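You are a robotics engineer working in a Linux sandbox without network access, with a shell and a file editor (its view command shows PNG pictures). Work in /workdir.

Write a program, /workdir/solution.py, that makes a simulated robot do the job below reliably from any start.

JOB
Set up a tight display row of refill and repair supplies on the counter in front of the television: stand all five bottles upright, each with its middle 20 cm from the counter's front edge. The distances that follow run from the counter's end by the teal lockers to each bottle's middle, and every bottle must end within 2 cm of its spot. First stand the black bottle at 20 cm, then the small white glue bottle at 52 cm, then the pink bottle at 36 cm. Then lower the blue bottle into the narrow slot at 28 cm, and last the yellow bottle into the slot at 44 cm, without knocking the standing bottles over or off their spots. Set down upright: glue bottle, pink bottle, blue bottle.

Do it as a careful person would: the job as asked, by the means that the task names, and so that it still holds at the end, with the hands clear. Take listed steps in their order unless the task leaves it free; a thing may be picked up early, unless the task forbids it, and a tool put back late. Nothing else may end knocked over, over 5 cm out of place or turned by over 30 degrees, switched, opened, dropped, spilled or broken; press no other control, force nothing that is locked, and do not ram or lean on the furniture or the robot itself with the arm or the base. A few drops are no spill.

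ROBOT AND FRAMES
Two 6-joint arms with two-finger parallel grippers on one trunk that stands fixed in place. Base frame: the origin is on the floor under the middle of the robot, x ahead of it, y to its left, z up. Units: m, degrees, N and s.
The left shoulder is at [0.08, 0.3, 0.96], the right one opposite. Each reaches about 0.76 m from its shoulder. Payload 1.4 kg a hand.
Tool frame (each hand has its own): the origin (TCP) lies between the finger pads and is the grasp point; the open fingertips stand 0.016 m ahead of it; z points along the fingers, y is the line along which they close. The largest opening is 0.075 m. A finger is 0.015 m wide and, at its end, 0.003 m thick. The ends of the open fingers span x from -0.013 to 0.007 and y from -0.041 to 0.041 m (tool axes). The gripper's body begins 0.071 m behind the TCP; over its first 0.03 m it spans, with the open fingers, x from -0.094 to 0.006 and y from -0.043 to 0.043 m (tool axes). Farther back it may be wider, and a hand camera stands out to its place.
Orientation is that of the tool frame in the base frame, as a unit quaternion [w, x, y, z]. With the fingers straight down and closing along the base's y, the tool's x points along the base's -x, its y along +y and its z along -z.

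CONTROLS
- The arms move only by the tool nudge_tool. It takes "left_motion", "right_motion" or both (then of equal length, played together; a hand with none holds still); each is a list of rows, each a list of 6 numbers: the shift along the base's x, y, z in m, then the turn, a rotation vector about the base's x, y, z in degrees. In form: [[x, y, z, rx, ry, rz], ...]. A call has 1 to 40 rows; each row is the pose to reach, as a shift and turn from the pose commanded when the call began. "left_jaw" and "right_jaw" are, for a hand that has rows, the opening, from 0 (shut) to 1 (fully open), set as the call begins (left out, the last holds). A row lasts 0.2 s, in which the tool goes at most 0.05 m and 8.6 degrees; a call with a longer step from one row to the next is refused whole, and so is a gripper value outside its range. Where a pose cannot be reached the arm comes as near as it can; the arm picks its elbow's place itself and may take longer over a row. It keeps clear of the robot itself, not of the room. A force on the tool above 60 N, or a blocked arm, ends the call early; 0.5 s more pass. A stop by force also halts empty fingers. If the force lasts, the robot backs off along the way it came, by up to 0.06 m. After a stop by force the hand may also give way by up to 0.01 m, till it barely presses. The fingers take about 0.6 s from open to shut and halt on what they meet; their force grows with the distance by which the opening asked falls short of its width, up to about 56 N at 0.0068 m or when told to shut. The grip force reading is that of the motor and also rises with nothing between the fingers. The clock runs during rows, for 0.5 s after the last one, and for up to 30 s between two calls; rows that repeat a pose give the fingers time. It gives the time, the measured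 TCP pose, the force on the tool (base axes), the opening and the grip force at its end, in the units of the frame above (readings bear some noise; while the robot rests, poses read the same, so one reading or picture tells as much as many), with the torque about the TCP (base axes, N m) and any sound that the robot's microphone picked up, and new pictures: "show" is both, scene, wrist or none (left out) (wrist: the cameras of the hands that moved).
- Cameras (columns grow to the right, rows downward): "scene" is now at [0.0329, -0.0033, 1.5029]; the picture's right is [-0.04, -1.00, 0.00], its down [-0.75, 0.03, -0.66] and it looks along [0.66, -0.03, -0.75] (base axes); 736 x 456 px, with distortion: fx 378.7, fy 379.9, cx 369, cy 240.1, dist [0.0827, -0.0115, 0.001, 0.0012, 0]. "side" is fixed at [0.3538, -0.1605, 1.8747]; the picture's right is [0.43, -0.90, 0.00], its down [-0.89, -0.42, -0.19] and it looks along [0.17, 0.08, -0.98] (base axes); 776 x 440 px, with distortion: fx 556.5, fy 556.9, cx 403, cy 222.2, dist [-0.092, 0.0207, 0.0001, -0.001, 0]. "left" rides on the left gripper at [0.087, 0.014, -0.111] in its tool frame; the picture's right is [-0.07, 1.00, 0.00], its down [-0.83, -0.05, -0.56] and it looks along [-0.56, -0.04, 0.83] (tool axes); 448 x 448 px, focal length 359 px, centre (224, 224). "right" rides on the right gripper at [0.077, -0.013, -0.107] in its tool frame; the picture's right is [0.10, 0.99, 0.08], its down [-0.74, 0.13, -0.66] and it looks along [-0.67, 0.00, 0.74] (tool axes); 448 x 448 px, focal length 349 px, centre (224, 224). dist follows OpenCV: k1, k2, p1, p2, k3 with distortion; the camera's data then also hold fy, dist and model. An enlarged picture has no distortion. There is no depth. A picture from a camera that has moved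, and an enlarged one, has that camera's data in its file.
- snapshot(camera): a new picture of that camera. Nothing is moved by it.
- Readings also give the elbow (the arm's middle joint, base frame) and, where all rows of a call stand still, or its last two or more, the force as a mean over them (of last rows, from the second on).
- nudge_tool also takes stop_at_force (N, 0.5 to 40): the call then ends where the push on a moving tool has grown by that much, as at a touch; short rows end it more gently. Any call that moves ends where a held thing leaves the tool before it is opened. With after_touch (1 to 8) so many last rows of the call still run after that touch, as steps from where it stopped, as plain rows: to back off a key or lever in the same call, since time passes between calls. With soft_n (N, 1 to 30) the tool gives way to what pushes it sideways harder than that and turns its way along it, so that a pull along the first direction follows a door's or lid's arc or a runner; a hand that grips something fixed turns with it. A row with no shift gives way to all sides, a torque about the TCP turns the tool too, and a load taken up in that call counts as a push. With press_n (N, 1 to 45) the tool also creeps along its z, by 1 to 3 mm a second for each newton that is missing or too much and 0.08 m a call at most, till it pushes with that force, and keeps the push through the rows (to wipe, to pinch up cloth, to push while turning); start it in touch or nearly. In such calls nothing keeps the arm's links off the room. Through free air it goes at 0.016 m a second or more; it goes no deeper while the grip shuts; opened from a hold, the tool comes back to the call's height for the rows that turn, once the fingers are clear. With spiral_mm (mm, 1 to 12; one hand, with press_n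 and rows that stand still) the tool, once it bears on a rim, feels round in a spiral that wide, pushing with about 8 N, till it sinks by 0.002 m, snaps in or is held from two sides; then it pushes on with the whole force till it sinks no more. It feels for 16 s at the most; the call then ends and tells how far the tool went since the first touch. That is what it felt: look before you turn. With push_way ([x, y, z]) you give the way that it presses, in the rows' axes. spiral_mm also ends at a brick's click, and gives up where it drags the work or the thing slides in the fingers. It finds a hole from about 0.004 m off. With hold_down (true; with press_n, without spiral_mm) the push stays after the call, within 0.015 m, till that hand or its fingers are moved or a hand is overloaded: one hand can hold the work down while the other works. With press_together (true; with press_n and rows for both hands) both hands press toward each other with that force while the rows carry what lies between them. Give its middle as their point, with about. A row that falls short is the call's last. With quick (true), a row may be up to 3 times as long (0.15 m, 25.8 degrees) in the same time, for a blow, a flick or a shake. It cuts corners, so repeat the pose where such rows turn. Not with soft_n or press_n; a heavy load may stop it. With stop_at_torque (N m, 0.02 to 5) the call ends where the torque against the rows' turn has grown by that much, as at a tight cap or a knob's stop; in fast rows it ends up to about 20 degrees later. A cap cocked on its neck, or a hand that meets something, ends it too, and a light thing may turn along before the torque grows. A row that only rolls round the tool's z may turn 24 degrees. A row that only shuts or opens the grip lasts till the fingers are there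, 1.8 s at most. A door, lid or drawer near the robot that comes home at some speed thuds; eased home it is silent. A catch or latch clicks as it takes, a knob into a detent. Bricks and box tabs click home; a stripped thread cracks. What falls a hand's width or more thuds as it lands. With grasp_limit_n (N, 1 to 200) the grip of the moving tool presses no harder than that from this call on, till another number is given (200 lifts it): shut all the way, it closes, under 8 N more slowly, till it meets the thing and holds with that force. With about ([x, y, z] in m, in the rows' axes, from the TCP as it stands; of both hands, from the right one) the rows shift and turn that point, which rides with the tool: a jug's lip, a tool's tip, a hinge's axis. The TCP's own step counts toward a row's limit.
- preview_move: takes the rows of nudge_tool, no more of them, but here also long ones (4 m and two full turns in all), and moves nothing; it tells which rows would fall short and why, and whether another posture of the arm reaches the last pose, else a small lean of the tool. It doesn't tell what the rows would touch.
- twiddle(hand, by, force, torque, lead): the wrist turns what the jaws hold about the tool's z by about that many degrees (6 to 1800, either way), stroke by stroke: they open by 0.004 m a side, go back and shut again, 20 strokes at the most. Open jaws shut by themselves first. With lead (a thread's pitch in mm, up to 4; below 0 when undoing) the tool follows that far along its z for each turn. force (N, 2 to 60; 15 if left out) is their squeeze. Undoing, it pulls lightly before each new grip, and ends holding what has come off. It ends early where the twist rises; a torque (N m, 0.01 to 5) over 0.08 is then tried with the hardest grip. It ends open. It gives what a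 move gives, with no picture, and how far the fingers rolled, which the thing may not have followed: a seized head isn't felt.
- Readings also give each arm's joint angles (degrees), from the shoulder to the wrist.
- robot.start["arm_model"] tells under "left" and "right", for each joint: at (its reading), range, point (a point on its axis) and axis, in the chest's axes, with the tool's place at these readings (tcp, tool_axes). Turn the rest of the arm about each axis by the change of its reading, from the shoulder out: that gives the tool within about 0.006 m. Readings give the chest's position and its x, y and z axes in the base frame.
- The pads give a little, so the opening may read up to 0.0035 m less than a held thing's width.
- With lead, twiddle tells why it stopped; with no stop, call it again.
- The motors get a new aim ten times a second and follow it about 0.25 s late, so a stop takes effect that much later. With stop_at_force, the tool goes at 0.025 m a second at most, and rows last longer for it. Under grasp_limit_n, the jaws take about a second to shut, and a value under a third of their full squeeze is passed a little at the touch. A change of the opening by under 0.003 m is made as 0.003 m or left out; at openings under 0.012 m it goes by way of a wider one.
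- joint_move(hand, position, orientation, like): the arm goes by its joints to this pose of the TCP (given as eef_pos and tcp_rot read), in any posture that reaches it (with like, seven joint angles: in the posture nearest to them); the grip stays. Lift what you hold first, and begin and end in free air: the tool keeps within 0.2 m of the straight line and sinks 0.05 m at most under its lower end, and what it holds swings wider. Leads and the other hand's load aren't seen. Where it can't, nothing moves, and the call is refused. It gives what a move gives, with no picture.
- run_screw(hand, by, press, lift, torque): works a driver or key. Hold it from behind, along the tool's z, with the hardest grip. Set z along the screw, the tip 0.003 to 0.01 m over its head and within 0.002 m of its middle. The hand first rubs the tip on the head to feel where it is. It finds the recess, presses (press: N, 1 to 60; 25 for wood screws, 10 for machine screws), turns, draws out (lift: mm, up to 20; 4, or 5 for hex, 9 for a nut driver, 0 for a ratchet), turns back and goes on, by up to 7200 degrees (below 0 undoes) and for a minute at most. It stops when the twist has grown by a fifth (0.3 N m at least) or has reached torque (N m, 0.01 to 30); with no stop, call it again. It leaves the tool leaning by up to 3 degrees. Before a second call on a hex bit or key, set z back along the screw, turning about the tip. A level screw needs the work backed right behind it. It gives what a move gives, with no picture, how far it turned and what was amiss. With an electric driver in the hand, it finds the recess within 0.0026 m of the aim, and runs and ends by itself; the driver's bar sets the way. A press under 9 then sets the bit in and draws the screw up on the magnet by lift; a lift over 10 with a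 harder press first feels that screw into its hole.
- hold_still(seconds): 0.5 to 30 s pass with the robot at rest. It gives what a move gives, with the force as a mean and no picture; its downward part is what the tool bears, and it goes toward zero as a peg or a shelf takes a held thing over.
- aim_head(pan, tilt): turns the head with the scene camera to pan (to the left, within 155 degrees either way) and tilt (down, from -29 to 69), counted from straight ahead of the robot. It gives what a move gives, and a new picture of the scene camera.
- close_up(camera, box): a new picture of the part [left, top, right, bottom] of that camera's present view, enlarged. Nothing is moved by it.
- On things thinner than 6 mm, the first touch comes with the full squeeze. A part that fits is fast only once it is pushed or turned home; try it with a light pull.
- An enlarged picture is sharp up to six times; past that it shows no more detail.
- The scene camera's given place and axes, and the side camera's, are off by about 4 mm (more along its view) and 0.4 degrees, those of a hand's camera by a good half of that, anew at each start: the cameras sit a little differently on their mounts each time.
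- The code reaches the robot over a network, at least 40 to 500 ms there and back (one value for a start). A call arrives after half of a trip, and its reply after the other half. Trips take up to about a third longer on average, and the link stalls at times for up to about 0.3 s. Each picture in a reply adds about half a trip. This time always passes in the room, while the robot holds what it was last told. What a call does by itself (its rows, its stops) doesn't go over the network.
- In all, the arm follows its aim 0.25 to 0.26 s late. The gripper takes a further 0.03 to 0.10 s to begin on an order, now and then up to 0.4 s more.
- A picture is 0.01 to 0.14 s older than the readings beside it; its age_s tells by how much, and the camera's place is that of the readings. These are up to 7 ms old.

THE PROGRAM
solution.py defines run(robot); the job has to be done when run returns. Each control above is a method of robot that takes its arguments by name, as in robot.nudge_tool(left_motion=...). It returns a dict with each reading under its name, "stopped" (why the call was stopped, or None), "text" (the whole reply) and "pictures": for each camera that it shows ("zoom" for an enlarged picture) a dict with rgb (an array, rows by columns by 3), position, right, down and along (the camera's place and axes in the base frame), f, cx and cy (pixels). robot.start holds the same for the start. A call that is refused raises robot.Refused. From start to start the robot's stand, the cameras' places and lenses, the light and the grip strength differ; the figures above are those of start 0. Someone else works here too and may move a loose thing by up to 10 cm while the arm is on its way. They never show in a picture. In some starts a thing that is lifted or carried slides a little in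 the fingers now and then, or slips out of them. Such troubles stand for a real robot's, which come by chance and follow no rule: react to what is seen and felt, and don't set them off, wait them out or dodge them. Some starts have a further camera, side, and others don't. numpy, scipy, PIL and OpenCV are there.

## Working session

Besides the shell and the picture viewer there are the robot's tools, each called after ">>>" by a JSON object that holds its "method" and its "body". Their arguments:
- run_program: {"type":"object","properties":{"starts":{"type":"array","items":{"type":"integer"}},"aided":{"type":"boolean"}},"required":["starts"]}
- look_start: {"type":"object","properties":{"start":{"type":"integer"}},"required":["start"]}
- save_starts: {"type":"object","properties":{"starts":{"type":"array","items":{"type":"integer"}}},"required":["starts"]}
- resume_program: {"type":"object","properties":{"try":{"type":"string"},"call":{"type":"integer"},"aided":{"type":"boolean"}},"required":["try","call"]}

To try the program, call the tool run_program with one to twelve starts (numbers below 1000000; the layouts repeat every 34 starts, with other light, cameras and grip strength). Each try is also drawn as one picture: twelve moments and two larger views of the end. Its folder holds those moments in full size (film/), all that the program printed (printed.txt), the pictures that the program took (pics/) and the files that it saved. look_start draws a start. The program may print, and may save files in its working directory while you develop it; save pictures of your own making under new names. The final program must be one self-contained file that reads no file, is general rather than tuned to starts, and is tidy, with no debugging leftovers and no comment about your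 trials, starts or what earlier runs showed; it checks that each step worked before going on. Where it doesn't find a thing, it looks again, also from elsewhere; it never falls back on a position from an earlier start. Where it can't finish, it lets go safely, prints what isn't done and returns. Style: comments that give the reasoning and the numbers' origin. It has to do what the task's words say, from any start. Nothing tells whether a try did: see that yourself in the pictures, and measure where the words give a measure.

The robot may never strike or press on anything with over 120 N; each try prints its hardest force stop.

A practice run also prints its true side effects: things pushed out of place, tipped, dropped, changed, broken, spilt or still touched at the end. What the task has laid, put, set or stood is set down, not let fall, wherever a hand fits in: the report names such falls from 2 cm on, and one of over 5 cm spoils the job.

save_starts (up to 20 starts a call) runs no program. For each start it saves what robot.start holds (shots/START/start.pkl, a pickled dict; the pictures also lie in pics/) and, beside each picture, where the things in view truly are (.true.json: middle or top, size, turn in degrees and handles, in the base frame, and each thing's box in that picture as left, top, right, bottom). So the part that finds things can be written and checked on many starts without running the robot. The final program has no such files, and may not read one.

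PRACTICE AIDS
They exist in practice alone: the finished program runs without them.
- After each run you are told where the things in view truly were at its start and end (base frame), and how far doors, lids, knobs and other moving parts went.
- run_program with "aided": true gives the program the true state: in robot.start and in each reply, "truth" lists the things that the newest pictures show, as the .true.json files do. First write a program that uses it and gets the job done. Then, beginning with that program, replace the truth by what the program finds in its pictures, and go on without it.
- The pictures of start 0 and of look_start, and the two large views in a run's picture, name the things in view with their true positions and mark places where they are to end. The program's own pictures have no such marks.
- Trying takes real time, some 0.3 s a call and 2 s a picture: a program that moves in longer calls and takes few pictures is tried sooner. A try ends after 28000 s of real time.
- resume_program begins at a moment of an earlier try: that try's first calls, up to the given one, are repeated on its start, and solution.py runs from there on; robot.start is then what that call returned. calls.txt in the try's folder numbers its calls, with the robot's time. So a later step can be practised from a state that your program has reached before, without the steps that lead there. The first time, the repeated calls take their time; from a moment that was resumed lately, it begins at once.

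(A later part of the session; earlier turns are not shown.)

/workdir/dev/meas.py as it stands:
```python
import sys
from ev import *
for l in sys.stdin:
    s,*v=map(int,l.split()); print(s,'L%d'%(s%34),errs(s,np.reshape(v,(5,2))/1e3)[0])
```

```bash
cd /workdir/dev && python meas.py <<'E'
710981 744 -60 721 257 729 95 728 14 724 175
301580 653 -276 685 43 668 -118 664 -200 675 -38
843405 681 -140 639 171 662 18 672 -62 656 92
416435 627 -273 658 42 640 -119 636 -196 644 -40
902908 707 -199 705 119 703 -47 706 -124 704 36
786221 654 -143 642 170 648 10 646 -64 647 92
954522 695 -134 678 178 684 18 692 -59 677 100
841306 691 -150 690 170 690 8 690 -69 691 87
743422 679 -47 703 267 690 110 683 31 697 186
607525 666 -203 650 109 657 -52 660 -122 652 26
49315 694 -43 675 273 685 111 691 33 685 192
953240 723 -230 693 89 702 -77 712 -155 694 11
E
```

```text
710981 L7   2,  0   0,  5  -2, -1  -3, -9  -2,  1 max  9.8?
301580 L0  -0, -5   1, -1  -1, -4  -3, -0  -1, -4 max  4.6
843405 L1   5, -1  -1, -6   4, -1   3, -1  -2,  1 max  6.5
416435 L3   5,  1   2,  5  -0,  1   3,  3  -1, -2 max  5.3
902908 L4   9,  2   7,  2   1, -1   4,  2   4,  1 max  8.9
786221 L5   2,  1  -4,  0  -4,  1   2, -4  -2,  3 max  4.5
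954522 L6   5,  3  -2,  2  -2,  0   0,  4  -0, -3 max  6.2
841306 L10  -0, -3  -0,  1  -2, -2   1, -3  -3,  1 max  3.3
743422 L12  -2,  1  -7,  3  -4,  1  -3, -0  -8,  3 max  8.3?
607525 L13   5, -0  -3,  4  -4,  1   6, -1  -6,  1 max  6.2
49315 L15   4, -2   0, -4  -2, -3  -0, -1  -1,  2 max  4.1
953240 L16   8,  6   8,  8   2,  0   3,  2  10,  1 max 11.2
```

>>> {"method": "run_program", "body": {"starts": [535755,881502,294460,740031,74788,191750,143131,431216,539609,984568,291717,441191]}}

```text
start 535755: the program ran to its end; ended at 325 s after 203 calls; force stops 0; side effects: none; picture: runs/016_start535755/film.png
truly, at the start (base frame, m): black ink bottle middle [0.548, -0.125, 0.935], turned 89.0 degrees; demo counter top top [0.713, 0.791, 0.879], turned -85.0 degrees; screen glue bottle middle [0.547, 0.114, 0.924], turned 80.0 degrees; magenta ink bottle middle [0.548, -0.026, 0.935], turned 88.0 degrees; cyan ink bottle middle [0.594, -0.25, 0.935], turned 98.0 degrees; yellow ink bottle middle [0.561, 0.233, 0.935], turned 98.0 degrees; AA battery pack middle [0.578, 0.5, 0.889], turned -47.0 degrees; demo counter speaker left door middle [0.492, 0.297, 0.467], turned to 0.0 degrees (shut 0.0, open 110.0)
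truly, at the end (base frame, m): black ink bottle middle [0.702, -0.167, 0.935], turned 65.0 degrees; demo counter top top [0.713, 0.791, 0.879], turned -85.0 degrees; screen glue bottle middle [0.67, 0.152, 0.924], turned 98.0 degrees; magenta ink bottle middle [0.685, -0.006, 0.935], turned 94.0 degrees; cyan ink bottle middle [0.693, -0.092, 0.935], turned 105.0 degrees; yellow ink bottle middle [0.684, 0.07, 0.935], turned 89.0 degrees; AA battery pack middle [0.578, 0.5, 0.889], turned -47.0 degrees; phone case pack middle [0.551, 0.767, 0.888], turned -89.0 degrees
truly, parts that move: demo counter speaker left door turns from 0 (shut) to 110 (open) degrees: 0 at the start, 0 to 0 on the way, 0 at the end; television power switch turns from 0 (shut) to 50 (open) degrees: -0 at the start, -0 to -0 on the way, -0 at the end; media box power switch turns from 0 (shut) to 50 (open) degrees: 0 at the start, 0 to 0 on the way, 0 at the end; media box next channel key slides from 0 (shut) to 2 (open) mm: -0 at the start, -0 to -0 on the way, -0 at the end
Looking again: the right arm stopped: stopped in row 3 (right hand): the held thing left the tool; the commanded pose is now the measured one.
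Looking again: the left arm stopped: stopped in row 3 (left hand): the held thing left the tool; the commanded pose is now the measured one.
Looking again: the left arm stopped: stopped in row 14 (left hand): the held thing left the tool; the commanded pose is now the measured one.
All five bottles stand on their spots.

start 881502: the program ran to its end; ended at 243 s after 144 calls; force stops 0; side effects: none; picture: runs/016_start881502/film.png
truly, at the start (base frame, m): black ink bottle middle [0.557, -0.132, 0.943], turned 74.0 degrees; demo counter top top [0.758, 0.79, 0.879], turned -89.0 degrees; screen glue bottle middle [0.538, 0.129, 0.93], turned 84.0 degrees; magenta ink bottle middle [0.537, 0.002, 0.943], turned 104.0 degrees; cyan ink bottle middle [0.561, -0.249, 0.943], turned 89.0 degrees; yellow ink bottle middle [0.556, 0.222, 0.943], turned 89.0 degrees; AA battery pack middle [0.612, 0.54, 0.889], turned -127.0 degrees; demo counter speaker left door middle [0.508, 0.31, 0.467], turned to 0.0 degrees (shut 0.0, open 110.0)
truly, at the end (base frame, m): black ink bottle middle [0.688, -0.166, 0.943], turned 50.0 degrees; demo counter top top [0.758, 0.79, 0.879], turned -89.0 degrees; screen glue bottle middle [0.682, 0.149, 0.93], turned 108.0 degrees; magenta ink bottle middle [0.684, -0.008, 0.943], turned 99.0 degrees; cyan ink bottle middle [0.685, -0.085, 0.943], turned 77.0 degrees; yellow ink bottle middle [0.682, 0.067, 0.943], turned 72.0 degrees; AA battery pack middle [0.612, 0.54, 0.889], turned -127.0 degrees; phone case pack middle [0.62, 0.74, 0.888], turned -28.0 degrees
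truly, parts that move: demo counter speaker left door turns from 0 (shut) to 110 (open) degrees: 0 at the start, 0 to 0 on the way, 0 at the end; television power switch turns from 0 (shut) to 50 (open) degrees: -0 at the start, -0 to -0 on the way, -0 at the end; media box power switch turns from 0 (shut) to 50 (open) degrees: 0 at the start, 0 to 0 on the way, 0 at the end
Looking again: the right arm stopped: stopped in row 5 (right hand): the held thing left the tool; the commanded pose is now the measured one.
All five bottles stand on their spots.

start 294460: the program ran to its end; ended at 365 s after 185 calls; force stops 0; side effects: none; picture: runs/016_start294460/film.png
truly, at the start (base frame, m): black ink bottle middle [0.552, -0.013, 0.938], turned 97.0 degrees; demo counter top top [0.872, 0.882, 0.876], turned -96.0 degrees; screen glue bottle middle [0.563, 0.248, 0.925], turned 89.0 degrees; magenta ink bottle middle [0.575, 0.125, 0.938], turned 102.0 degrees; cyan ink bottle middle [0.56, -0.114, 0.938], turned 102.0 degrees; yellow ink bottle middle [0.613, 0.348, 0.938], turned 66.0 degrees; AA battery pack middle [0.657, 0.558, 0.885], turned -129.0 degrees
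truly, at the end (base frame, m): black ink bottle middle [0.683, -0.058, 0.938], turned 82.0 degrees; demo counter top top [0.872, 0.882, 0.876], turned -96.0 degrees; screen glue bottle middle [0.717, 0.256, 0.925], turned 104.0 degrees; magenta ink bottle middle [0.698, 0.101, 0.938], turned 101.0 degrees; cyan ink bottle middle [0.687, 0.025, 0.938], turned 121.0 degrees; yellow ink bottle middle [0.709, 0.175, 0.938], turned 46.0 degrees; AA battery pack middle [0.657, 0.558, 0.885], turned -129.0 degrees
truly, parts that move: television power switch turns from 0 (shut) to 50 (open) degrees: -0 at the start, -0 to -0 on the way, -0 at the end; media box power switch turns from 0 (shut) to 50 (open) degrees: 0 at the start, 0 to 0 on the way, 0 at the end; media box next channel key slides from 0 (shut) to 2 (open) mm: -0 at the start, -0 to -0 on the way, -0 at the end
Looking again: the left arm stopped: stopped in row 1 (left hand): the held thing left the tool; the commanded pose is now the measured one.
All five bottles stand on their spots.

start 740031: the program ran to its end; ended at 269 s after 146 calls; force stops 0; side effects: none; picture: runs/016_start740031/film.png
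truly, at the start (base frame, m): black ink bottle middle [0.548, 0.069, 0.947], turned 102.0 degrees; demo counter top top [0.899, 0.951, 0.882], turned -97.0 degrees; screen glue bottle middle [0.581, 0.308, 0.933], turned 95.0 degrees; magenta ink bottle middle [0.567, 0.192, 0.947], turned 93.0 degrees; cyan ink bottle middle [0.575, -0.044, 0.947], turned 102.0 degrees; yellow ink bottle middle [0.62, 0.44, 0.947], turned 88.0 degrees; AA battery pack middle [0.695, 0.624, 0.892], turned -53.0 degrees; speaker box middle [0.653, 0.217, 0.525], turned -96.0 degrees
truly, at the end (base frame, m): black ink bottle middle [0.7, 0.017, 0.947], turned 96.0 degrees; demo counter top top [0.899, 0.951, 0.882], turned -97.0 degrees; screen glue bottle middle [0.737, 0.334, 0.933], turned 99.0 degrees; magenta ink bottle middle [0.716, 0.18, 0.947], turned 94.0 degrees; cyan ink bottle middle [0.702, 0.099, 0.947], turned 119.0 degrees; yellow ink bottle middle [0.724, 0.259, 0.947], turned 67.0 degrees
truly, parts that move: television power switch turns from 0 (shut) to 50 (open) degrees: -0 at the start, -0 to -0 on the way, -0 at the end; media box power switch turns from 0 (shut) to 50 (open) degrees: 0 at the start, 0 to 0 on the way, 0 at the end; media box next channel key slides from 0 (shut) to 2 (open) mm: -0 at the start, -0 to -0 on the way, -0 at the end
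All five bottles stand on their spots.

start 74788: the program ran to its end; ended at 273 s after 152 calls; force stops 0; side effects: none; picture: runs/016_start74788/film.png
truly, at the start (base frame, m): black ink bottle middle [0.526, -0.087, 0.939], turned 88.0 degrees; demo counter top top [0.817, 0.8, 0.882], turned -93.0 degrees; screen glue bottle middle [0.537, 0.139, 0.927], turned 102.0 degrees; magenta ink bottle middle [0.544, 0.034, 0.939], turned 71.0 degrees; cyan ink bottle middle [0.56, -0.211, 0.939], turned 81.0 degrees; yellow ink bottle middle [0.564, 0.264, 0.939], turned 76.0 degrees; AA battery pack middle [0.69, 0.534, 0.892], turned -56.0 degrees; demo counter speaker left door middle [0.531, 0.34, 0.47], turned to 0.0 degrees (shut 0.0, open 110.0)
truly, at the end (base frame, m): black ink bottle middle [0.675, -0.141, 0.939], turned 54.0 degrees; demo counter top top [0.817, 0.8, 0.882], turned -93.0 degrees; screen glue bottle middle [0.698, 0.182, 0.927], turned 120.0 degrees; magenta ink bottle middle [0.68, 0.018, 0.939], turned 74.0 degrees; cyan ink bottle middle [0.683, -0.061, 0.939], turned 78.0 degrees; yellow ink bottle middle [0.686, 0.098, 0.939], turned 66.0 degrees; phone case pack middle [0.656, 0.726, 0.891], turned -43.0 degrees
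truly, parts that move: demo counter speaker left door turns from 0 (shut) to 110 (open) degrees: 0 at the start, 0 to 0 on the way, 0 at the end; television power switch turns from 0 (shut) to 50 (open) degrees: -0 at the start, -0 to -0 on the way, -0 at the end; media box power switch turns from 0 (shut) to 50 (open) degrees: 0 at the start, 0 to 0 on the way, 0 at the end; media box next channel key slides from 0 (shut) to 2 (open) mm: -0 at the start, -0 to -0 on the way, -0 at the end
All five bottles stand on their spots.

start 191750: the program ran to its end; ended at 219 s after 116 calls; force stops 0; side effects: none; picture: runs/016_start191750/film.png
truly, at the start (base frame, m): black ink bottle middle [0.551, -0.063, 0.932], turned 97.0 degrees; demo counter top top [0.744, 0.871, 0.873], turned -88.0 degrees; screen glue bottle middle [0.547, 0.196, 0.919], turned 96.0 degrees; magenta ink bottle middle [0.555, 0.065, 0.932], turned 105.0 degrees; cyan ink bottle middle [0.592, -0.167, 0.932], turned 88.0 degrees; yellow ink bottle middle [0.569, 0.318, 0.932], turned 97.0 degrees; AA battery pack middle [0.603, 0.492, 0.883], turned -66.0 degrees; demo counter speaker left door middle [0.505, 0.385, 0.461], turned to 0.0 degrees (shut 0.0, open 110.0)
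truly, at the end (base frame, m): black ink bottle middle [0.699, -0.081, 0.932], turned 72.0 degrees; demo counter top top [0.744, 0.871, 0.873], turned -88.0 degrees; screen glue bottle middle [0.684, 0.243, 0.919], turned 115.0 degrees; magenta ink bottle middle [0.691, 0.08, 0.932], turned 109.0 degrees; cyan ink bottle middle [0.692, -0.003, 0.932], turned 111.0 degrees; yellow ink bottle middle [0.684, 0.162, 0.932], turned 82.0 degrees; AA battery pack middle [0.603, 0.492, 0.883], turned -66.0 degrees
truly, parts that move: demo counter speaker left door turns from 0 (shut) to 110 (open) degrees: 0 at the start, 0 to 0 on the way, 0 at the end; television power switch turns from 0 (shut) to 50 (open) degrees: -0 at the start, -0 to -0 on the way, -0 at the end; media box power switch turns from 0 (shut) to 50 (open) degrees: 0 at the start, 0 to 0 on the way, 0 at the end; media box next channel key slides from 0 (shut) to 2 (open) mm: -0 at the start, -0 to -0 on the way, -0 at the end
All five bottles stand on their spots.

start 143131: the program ran to its end; ended at 223 s after 117 calls; force stops 0; side effects: none; picture: runs/016_start143131/film.png
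truly, at the start (base frame, m): black ink bottle middle [0.534, -0.112, 0.933], turned 96.0 degrees; screen glue bottle middle [0.516, 0.125, 0.92], turned 96.0 degrees; magenta ink bottle middle [0.527, 0.025, 0.933], turned 96.0 degrees; cyan ink bottle middle [0.584, -0.21, 0.933], turned 93.0 degrees; yellow ink bottle middle [0.525, 0.242, 0.933], turned 107.0 degrees; AA battery pack middle [0.531, 0.55, 0.88], turned -146.0 degrees; demo counter speaker left door middle [0.466, 0.325, 0.458], turned to 0.0 degrees (shut 0.0, open 110.0)
truly, at the end (base frame, m): black ink bottle middle [0.686, -0.125, 0.933], turned 66.0 degrees; demo counter top top [0.675, 0.825, 0.87], turned -84.0 degrees; screen glue bottle middle [0.653, 0.19, 0.92], turned 128.0 degrees; magenta ink bottle middle [0.668, 0.036, 0.933], turned 98.0 degrees; cyan ink bottle middle [0.679, -0.049, 0.933], turned 89.0 degrees; yellow ink bottle middle [0.662, 0.113, 0.933], turned 92.0 degrees; AA battery pack middle [0.531, 0.55, 0.88], turned -146.0 degrees; phone case pack middle [0.558, 0.796, 0.879], turned -97.0 degrees
truly, parts that move: demo counter speaker left door turns from 0 (shut) to 110 (open) degrees: 0 at the start, 0 to 0 on the way, 0 at the end; television power switch turns from 0 (shut) to 50 (open) degrees: -0 at the start, -0 to -0 on the way, -0 at the end; media box power switch turns from 0 (shut) to 50 (open) degrees: 0 at the start, 0 to 0 on the way, 0 at the end; media box next channel key slides from 0 (shut) to 2 (open) mm: -0 at the start, -0 to -0 on the way, -0 at the end
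All five bottles stand on their spots.

start 431216: the program ran to its end; ended at 236 s after 137 calls; force stops 0; side effects: none; picture: runs/016_start431216/film.png
truly, at the start (base frame, m): black ink bottle middle [0.54, -0.202, 0.931], turned 94.0 degrees; screen glue bottle middle [0.538, 0.026, 0.919], turned 81.0 degrees; magenta ink bottle middle [0.535, -0.093, 0.931], turned 81.0 degrees; cyan ink bottle middle [0.541, -0.327, 0.931], turned 89.0 degrees; yellow ink bottle middle [0.548, 0.161, 0.931], turned 93.0 degrees; AA battery pack middle [0.649, 0.4, 0.882], turned -136.0 degrees; demo counter speaker right door middle [0.501, -0.222, 0.46], turned to 0.0 degrees (shut 0.0, open 110.0); demo counter speaker left door middle [0.504, 0.227, 0.46], turned to 0.0 degrees (shut 0.0, open 110.0)
truly, at the end (base frame, m): black ink bottle middle [0.671, -0.248, 0.931], turned 74.0 degrees; demo counter top top [0.768, 0.701, 0.872], turned -90.0 degrees; screen glue bottle middle [0.675, 0.073, 0.919], turned 102.0 degrees; magenta ink bottle middle [0.673, -0.086, 0.931], turned 78.0 degrees; cyan ink bottle middle [0.673, -0.17, 0.931], turned 89.0 degrees; yellow ink bottle middle [0.674, -0.007, 0.931], turned 84.0 degrees; phone case pack middle [0.609, 0.689, 0.881], turned -74.0 degrees; AA battery pack middle [0.649, 0.4, 0.882], turned -136.0 degrees
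truly, parts that move: demo counter speaker right door turns from 0 (shut) to 110 (open) degrees: 0 at the start, 0 to 0 on the way, 0 at the end; demo counter speaker left door turns from 0 (shut) to 110 (open) degrees: 0 at the start, 0 to 0 on the way, 0 at the end; television power switch turns from 0 (shut) to 50 (open) degrees: -0 at the start, -0 to -0 on the way, -0 at the end; media box power switch turns from 0 (shut) to 50 (open) degrees: 0 at the start, 0 to 0 on the way, 0 at the end; media box next channel key slides from 0 (shut) to 2 (open) mm: -0 at the start, -0 to -0 on the way, -0 at the end
All five bottles stand on their spots.

start 539609: the program ran to its end; ended at 199 s after 119 calls; force stops 0; side effects: none; picture: runs/016_start539609/film.png
truly, at the start (base frame, m): black ink bottle middle [0.543, -0.051, 0.946], turned 106.0 degrees; demo counter top top [0.723, 0.859, 0.888], turned -87.0 degrees; screen glue bottle middle [0.51, 0.174, 0.934], turned 81.0 degrees; magenta ink bottle middle [0.54, 0.067, 0.946], turned 97.0 degrees; cyan ink bottle middle [0.565, -0.167, 0.946], turned 90.0 degrees; yellow ink bottle middle [0.528, 0.291, 0.946], turned 90.0 degrees; AA battery pack middle [0.607, 0.564, 0.898], turned -50.0 degrees; demo counter speaker left door middle [0.485, 0.372, 0.476], turned to 0.0 degrees (shut 0.0, open 110.0)
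truly, at the end (base frame, m): black ink bottle middle [0.678, -0.094, 0.946], turned 76.0 degrees; demo counter top top [0.723, 0.859, 0.888], turned -87.0 degrees; screen glue bottle middle [0.666, 0.225, 0.934], turned 102.0 degrees; magenta ink bottle middle [0.668, 0.066, 0.946], turned 100.0 degrees; cyan ink bottle middle [0.676, -0.015, 0.946], turned 86.0 degrees; yellow ink bottle middle [0.663, 0.143, 0.946], turned 78.0 degrees; AA battery pack middle [0.607, 0.564, 0.898], turned -50.0 degrees; phone case pack middle [0.621, 0.783, 0.897], turned 57.0 degrees
truly, parts that move: demo counter speaker left door turns from 0 (shut) to 110 (open) degrees: 0 at the start, 0 to 0 on the way, 0 at the end; television power switch turns from 0 (shut) to 50 (open) degrees: -0 at the start, -0 to -0 on the way, -0 at the end; media box power switch turns from 0 (shut) to 50 (open) degrees: 0 at the start, 0 to 0 on the way, 0 at the end
All five bottles stand on their spots.

start 984568: the program ran to its end; ended at 260 s after 156 calls; force stops 0; side effects: none; picture: runs/016_start984568/film.png
truly, at the start (base frame, m): black ink bottle middle [0.568, -0.125, 0.953], turned 79.0 degrees; demo counter top top [0.695, 0.813, 0.888], turned -84.0 degrees; screen glue bottle middle [0.529, 0.133, 0.939], turned 110.0 degrees; magenta ink bottle middle [0.544, -0.008, 0.953], turned 112.0 degrees; cyan ink bottle middle [0.578, -0.241, 0.953], turned 103.0 degrees; yellow ink bottle middle [0.555, 0.246, 0.953], turned 90.0 degrees; AA battery pack middle [0.581, 0.425, 0.898], turned 44.0 degrees; demo counter speaker left door middle [0.484, 0.314, 0.476], turned to 0.0 degrees (shut 0.0, open 110.0)
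truly, at the end (base frame, m): black ink bottle middle [0.704, -0.143, 0.953], turned 58.0 degrees; demo counter top top [0.695, 0.813, 0.888], turned -84.0 degrees; screen glue bottle middle [0.67, 0.173, 0.939], turned 134.0 degrees; magenta ink bottle middle [0.686, 0.013, 0.953], turned 119.0 degrees; cyan ink bottle middle [0.694, -0.058, 0.953], turned 104.0 degrees; yellow ink bottle middle [0.68, 0.092, 0.953], turned 80.0 degrees; AA battery pack middle [0.581, 0.425, 0.898], turned 44.0 degrees; phone case pack middle [0.583, 0.768, 0.897], turned -55.0 degrees
truly, parts that move: demo counter speaker left door turns from 0 (shut) to 110 (open) degrees: 0 at the start, 0 to 0 on the way, 0 at the end; television power switch turns from 0 (shut) to 50 (open) degrees: -0 at the start, -0 to -0 on the way, -0 at the end; media box power switch turns from 0 (shut) to 50 (open) degrees: 0 at the start, 0 to 0 on the way, 0 at the end; media box next channel key slides from 0 (shut) to 2 (open) mm: -0 at the start, -0 to -0 on the way, -0 at the end
All five bottles stand on their spots.

start 291717: the program ran to its end; ended at 343 s after 201 calls; force stops 0; side effects: none; picture: runs/016_start291717/film.png
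truly, at the start (base frame, m): black ink bottle middle [0.533, -0.197, 0.927], turned 85.0 degrees; demo counter top top [0.828, 0.704, 0.871], turned -94.0 degrees; screen glue bottle middle [0.542, 0.051, 0.915], turned 73.0 degrees; magenta ink bottle middle [0.553, -0.079, 0.927], turned 73.0 degrees; cyan ink bottle middle [0.541, -0.312, 0.927], turned 84.0 degrees; yellow ink bottle middle [0.572, 0.173, 0.927], turned 76.0 degrees; AA battery pack middle [0.692, 0.403, 0.881], turned -125.0 degrees; demo counter speaker right door middle [0.503, -0.2, 0.459], turned to 0.0 degrees (shut 0.0, open 110.0)
truly, at the end (base frame, m): black ink bottle middle [0.675, -0.236, 0.927], turned 61.0 degrees; demo counter top top [0.828, 0.704, 0.871], turned -94.0 degrees; screen glue bottle middle [0.692, 0.074, 0.915], turned 96.0 degrees; magenta ink bottle middle [0.679, -0.077, 0.927], turned 70.0 degrees; cyan ink bottle middle [0.677, -0.16, 0.927], turned 87.0 degrees; yellow ink bottle middle [0.688, -0.002, 0.927], turned 63.0 degrees
truly, parts that move: demo counter speaker right door turns from 0 (shut) to 110 (open) degrees: 0 at the start, 0 to 0 on the way, 0 at the end; television power switch turns from 0 (shut) to 50 (open) degrees: -0 at the start, -0 to -0 on the way, -0 at the end; media box power switch turns from 0 (shut) to 50 (open) degrees: 0 at the start, 0 to 0 on the way, 0 at the end; media box next channel key slides from 0 (shut) to 2 (open) mm: -0 at the start, -0 to -0 on the way, -0 at the end
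Looking again: the right arm stopped: stopped in row 2 (right hand): the held thing left the tool; the commanded pose is now the measured one.
Looking again: the left arm stopped: stopped in row 2 (left hand): the held thing left the tool; the commanded pose is now the measured one.
All five bottles stand on their spots.

start 441191: the program ran to its end; ended at 306 s after 180 calls; force stops 0; side effects: none; picture: runs/016_start441191/film.png
truly, at the start (base frame, m): black ink bottle middle [0.588, -0.036, 0.937], turned 84.0 degrees; demo counter top top [0.751, 0.892, 0.873], turned -85.0 degrees; screen glue bottle middle [0.588, 0.198, 0.923], turned 96.0 degrees; magenta ink bottle middle [0.578, 0.083, 0.937], turned 108.0 degrees; cyan ink bottle middle [0.618, -0.146, 0.937], turned 104.0 degrees; yellow ink bottle middle [0.59, 0.316, 0.937], turned 96.0 degrees; AA battery pack middle [0.651, 0.527, 0.883], turned -109.0 degrees
truly, at the end (base frame, m): black ink bottle middle [0.744, -0.064, 0.937], turned 68.0 degrees; demo counter top top [0.751, 0.892, 0.873], turned -85.0 degrees; screen glue bottle middle [0.719, 0.25, 0.923], turned 119.0 degrees; magenta ink bottle middle [0.73, 0.091, 0.937], turned 111.0 degrees; cyan ink bottle middle [0.732, 0.011, 0.937], turned 130.0 degrees; yellow ink bottle middle [0.724, 0.167, 0.937], turned 75.0 degrees; AA battery pack middle [0.651, 0.527, 0.883], turned -109.0 degrees
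truly, parts that move: television power switch turns from 0 (shut) to 50 (open) degrees: -0 at the start, -0 to -0 on the way, -0 at the end; media box power switch turns from 0 (shut) to 50 (open) degrees: 0 at the start, 0 to 0 on the way, 0 at the end; media box next channel key slides from 0 (shut) to 2 (open) mm: -0 at the start, -0 to -0 on the way, -0 at the end
All five bottles stand on their spots.
```

```bash
cd /workdir/dev && python meas.py <<'E'
535755 702 -167 670 152 685 -6 693 -92 684 70
881502 688 -166 682 149 684 -8 685 -85 682 67
294460 683 -58 717 256 698 101 687 25 709 175
740031 700 17 737 334 716 180 702 99 724 259
74788 675 -141 698 182 680 18 683 -61 686 98
191750 699 -81 684 243 691 80 692 -3 684 162
143131 686 -125 653 190 668 36 679 -49 662 113
431216 671 -248 675 73 673 -86 673 -170 674 -7
539609 678 -94 666 225 668 66 676 -15 663 143
984568 704 -143 670 173 686 13 694 -58 680 92
291717 675 -236 692 74 679 -77 677 -160 688 -2
441191 744 -64 719 250 730 91 732 11 724 167
E
cat meas.py; wc -l ../solution.py; python -m py_compile ../solution.py && echo compiled; grep -n "open(\|imwrite\|pickle\|truth\|DEBUG" ../solution.py; ls ../runs | tail -14
```

```text
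535755 L17  -4,  2  -3, -4  -2, -2  -9, -1  -6,  3 max  8.6
881502 L18  -4, -1  -9, -0  -6, -2  -3, -2 -11, -2 max 11.3
294460 L20  -5,  0  -9,  1  -5, -1  -2, -4 -10,  2 max 10.3?
740031 L21  -1,  6  -2,  4   2,  2   0, -2   2,  1 max  6.4?
74788 L22   2,  4   6,  8   1, -1   3,  7   2,  1 max  9.7
191750 L24   1,  3   5,  2   2,  2  -1, -0   4, -1 max  5.8
143131 L25   4,  1   1,  1   6,  0   0,  2   3,  2 max  6.1
431216 L28   0,  0   1,  2   2,  1  -2,  2   1,  2 max  2.6
539609 L29  -0,  3  -1,  5   0,  0  -1,  5  -3, -1 max  5.2
984568 L30  -2,  3  -4,  1  -5,  1   3,  2  -6,  3 max  6.5
291717 L31   2,  3  -8, -2   1, -4  -2, -0  -4, -0 max  8.1?
441191 L7  -2, -0  -7,  2  -6, -1  -6, -6 -10, -0 max  9.9?
import sys
from ev import *
for l in sys.stdin:
    s,*v=map(int,l.split()); print(s,'L%d'%(s%34),errs(s,np.reshape(v,(5,2))/1e3)[0])
983 ../solution.py
compiled
015_start953240
015_start954522
016_start143131
016_start191750
016_start291717
016_start294460
016_start431216
016_start441191
016_start535755
016_start539609
016_start740031
016_start74788
016_start881502
016_start984568
```

```bash
cd /workdir && ls runs/016_start535755; cat runs/016_start535755/printed.txt; echo; grep -c -i "slip" runs/015_*/printed.txt runs/016_*/printed.txt
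```

```text
calls.txt
film
film.png
pics
printed.txt
solution.py
Looking again: the right arm stopped: stopped in row 3 (right hand): the held thing left the tool; the commanded pose is now the measured one.
Looking again: the left arm stopped: stopped in row 3 (left hand): the held thing left the tool; the commanded pose is now the measured one.
Looking again: the left arm stopped: stopped in row 14 (left hand): the held thing left the tool; the commanded pose is now the measured one.
All five bottles stand on their spots.

runs/015_start301580/printed.txt:0
runs/015_start416435/printed.txt:0
runs/015_start49315/printed.txt:0
runs/015_start607525/printed.txt:0
runs/015_start710981/printed.txt:0
runs/015_start743422/printed.txt:0
runs/015_start786221/printed.txt:0
runs/015_start841306/printed.txt:0
runs/015_start843405/printed.txt:0
runs/015_start902908/printed.txt:0
runs/015_start953240/printed.txt:0
runs/015_start954522/printed.txt:0
runs/016_start143131/printed.txt:0
runs/016_start191750/printed.txt:0
runs/016_start291717/printed.txt:0
runs/016_start294460/printed.txt:0
runs/016_start431216/printed.txt:0
runs/016_start441191/printed.txt:0
runs/016_start535755/printed.txt:0
runs/016_start539609/printed.txt:0
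runs/016_start740031/printed.txt:0
runs/016_start74788/printed.txt:0
runs/016_start881502/printed.txt:0
runs/016_start984568/printed.txt:0
```

View /workdir/runs/016_start535755/film.png

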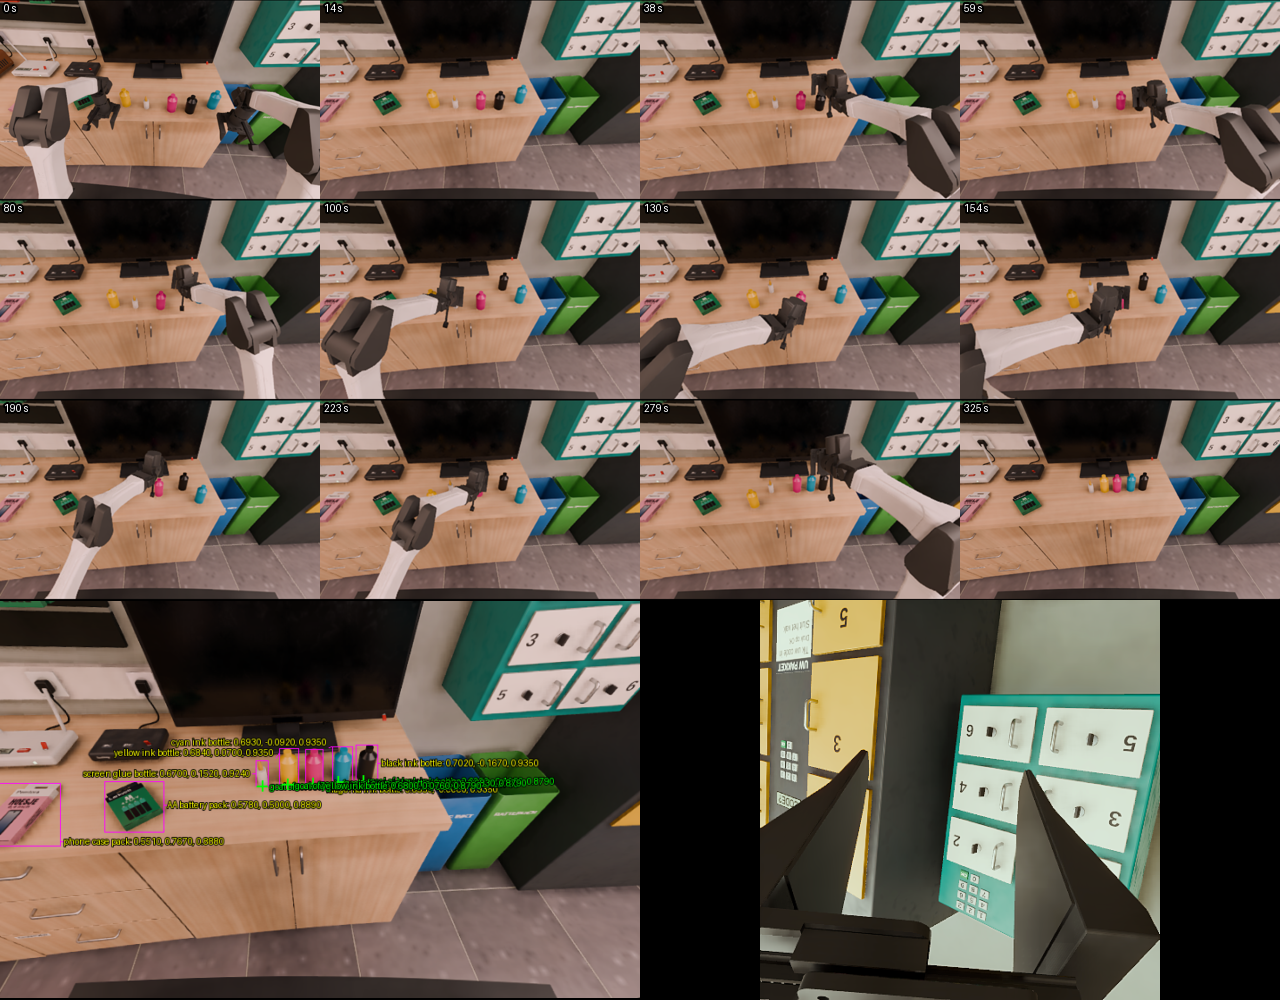

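```bash
cd /workdir && cat dev/ev.py; echo ------; for d in runs/015_* runs/016_*; do printf "%s same=%s left=%s other=%s\n" $d $(cmp -s $d/solution.py solution.py && echo y || echo n) $(grep -c "left the tool" $d/printed.txt) $(grep -v "left the tool" $d/printed.txt | grep -vc "All five"); done; grep -h -v "left the tool\|All five" runs/015_*/printed.txt runs/016_*/printed.txt
```

```text
import sys,re
from common import *
FF='/workdir/dev/frames.pkl'
FR=pickle.load(open(FF,'rb')) if os.path.exists(FF) else {}
def learn(s,T):
    F=FR.setdefault(s%34,{})
    for k,v in T.items():
        if k.startswith('demo counter'): F[k]=v
def fr(s):
    F=FR[s%34]; c,u,v,z=frame(F); L=F.get('demo counter speaker left door'); t=F['demo counter top']
    if L and 'demo counter speaker right door' not in F:
        d=np.subtract(L['pivot'],L['handles'][0])[:2]; a=np.arctan2(d[1],d[0])+np.arcsin(0.032/np.linalg.norm(d))
        u=np.array([np.cos(a),np.sin(a)]); v=np.array([u[1],-u[0]])
        c=np.array(t["top"][:2])-u*(t["size"][0]/2+.02)-v*(t["size"][1]/2+.02)
    return (c,u,v,z),bool(L)
def errs(s,pos):
    (c,u,v,z),ok=fr(s)
    E=np.array([np.array([u,v])@(np.array(p[:2])-c)-[SP[n],.2] for n,p in zip(NAMES,pos)])*1000
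    return ' '.join(f'{a:3.0f},{b:3.0f}' for a,b in E)+f' max {np.linalg.norm(E,axis=1).max():4.1f}'+('' if ok else '?'),E
if __name__=='__main__':
    if not FR:
        for s in starts(): learn(s,truth(s))
        for run in glob.glob('../runs/00[78]*'):
            for tag,name,r in load(run): learn(int(run.split('start')[1]),{t['name']:t for t in r.get('truth',[])})
    A=[]
    for run in sorted(sys.argv[1:],key=lambda r:int(r.split('start')[1])):
        s=int(run.split('start')[1]); T={}; tilt={}; out=open(run+'/out.txt').read()
        for tag,name,r in load(run):
            for t in r.get('truth',[]):
                T[t['name']]=t
                if 'bottle' in t['name']: tilt[t['name']]=max(tilt.get(t['name'],0),t['tilt'])
        learn(s,T); e=''
        if T: e,E=errs(s,[T[N]['centre'] for N in NAMES.values()]); A.append(E); e+=' tilt '+','.join(str(tilt[N]) for N in NAMES.values())
        M=np.array([[float(x) for x in re.findall(r'survey \| locate '+n+r' .*\[(.*)\]',out)[-1].split()] for n in NAMES])-[[1e3*x,200] for x in SP.values()]
        if T: e+=' meas.err '+' '.join(f'{a:.0f},{b:.0f}' for a,b in (E-M)[:2])
        print(f'{s:4} L{s%34:<2}',e,' '.join(a[:3]+b[0].upper() for a,b in re.findall(r'\| PLAN (\w+) (\w+)',out)),*[re.sub(r'stopped.*hand\): ','',x)[:50] for x in re.findall(r'(.*\| (?:SETBACK).*)',out)[:4]])
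    pickle.dump(FR,open(FF,'wb'))
    if A: A=np.array(A); print('mean',A.mean(0).round(1).tolist(),'sd',A.std(0).round(1).tolist())
------
runs/015_start301580 same=y left=3 other=0
runs/015_start416435 same=y left=1 other=0
runs/015_start49315 same=y left=0 other=0
runs/015_start607525 same=y left=0 other=0
runs/015_start710981 same=y left=0 other=0
runs/015_start743422 same=y left=0 other=0
runs/015_start786221 same=y left=0 other=0
runs/015_start841306 same=y left=0 other=0
runs/015_start843405 same=y left=0 other=0
runs/015_start902908 same=y left=1 other=0
runs/015_start953240 same=y left=0 other=0
runs/015_start954522 same=y left=0 other=0
runs/016_start143131 same=y left=0 other=0
runs/016_start191750 same=y left=0 other=0
runs/016_start291717 same=y left=2 other=0
runs/016_start294460 same=y left=1 other=0
runs/016_start431216 same=y left=0 other=0
runs/016_start441191 same=y left=0 other=0
runs/016_start535755 same=y left=3 other=0
runs/016_start539609 same=y left=0 other=0
runs/016_start740031 same=y left=0 other=0
runs/016_start74788 same=y left=0 other=0
runs/016_start881502 same=y left=1 other=0
runs/016_start984568 same=y left=0 other=0
```

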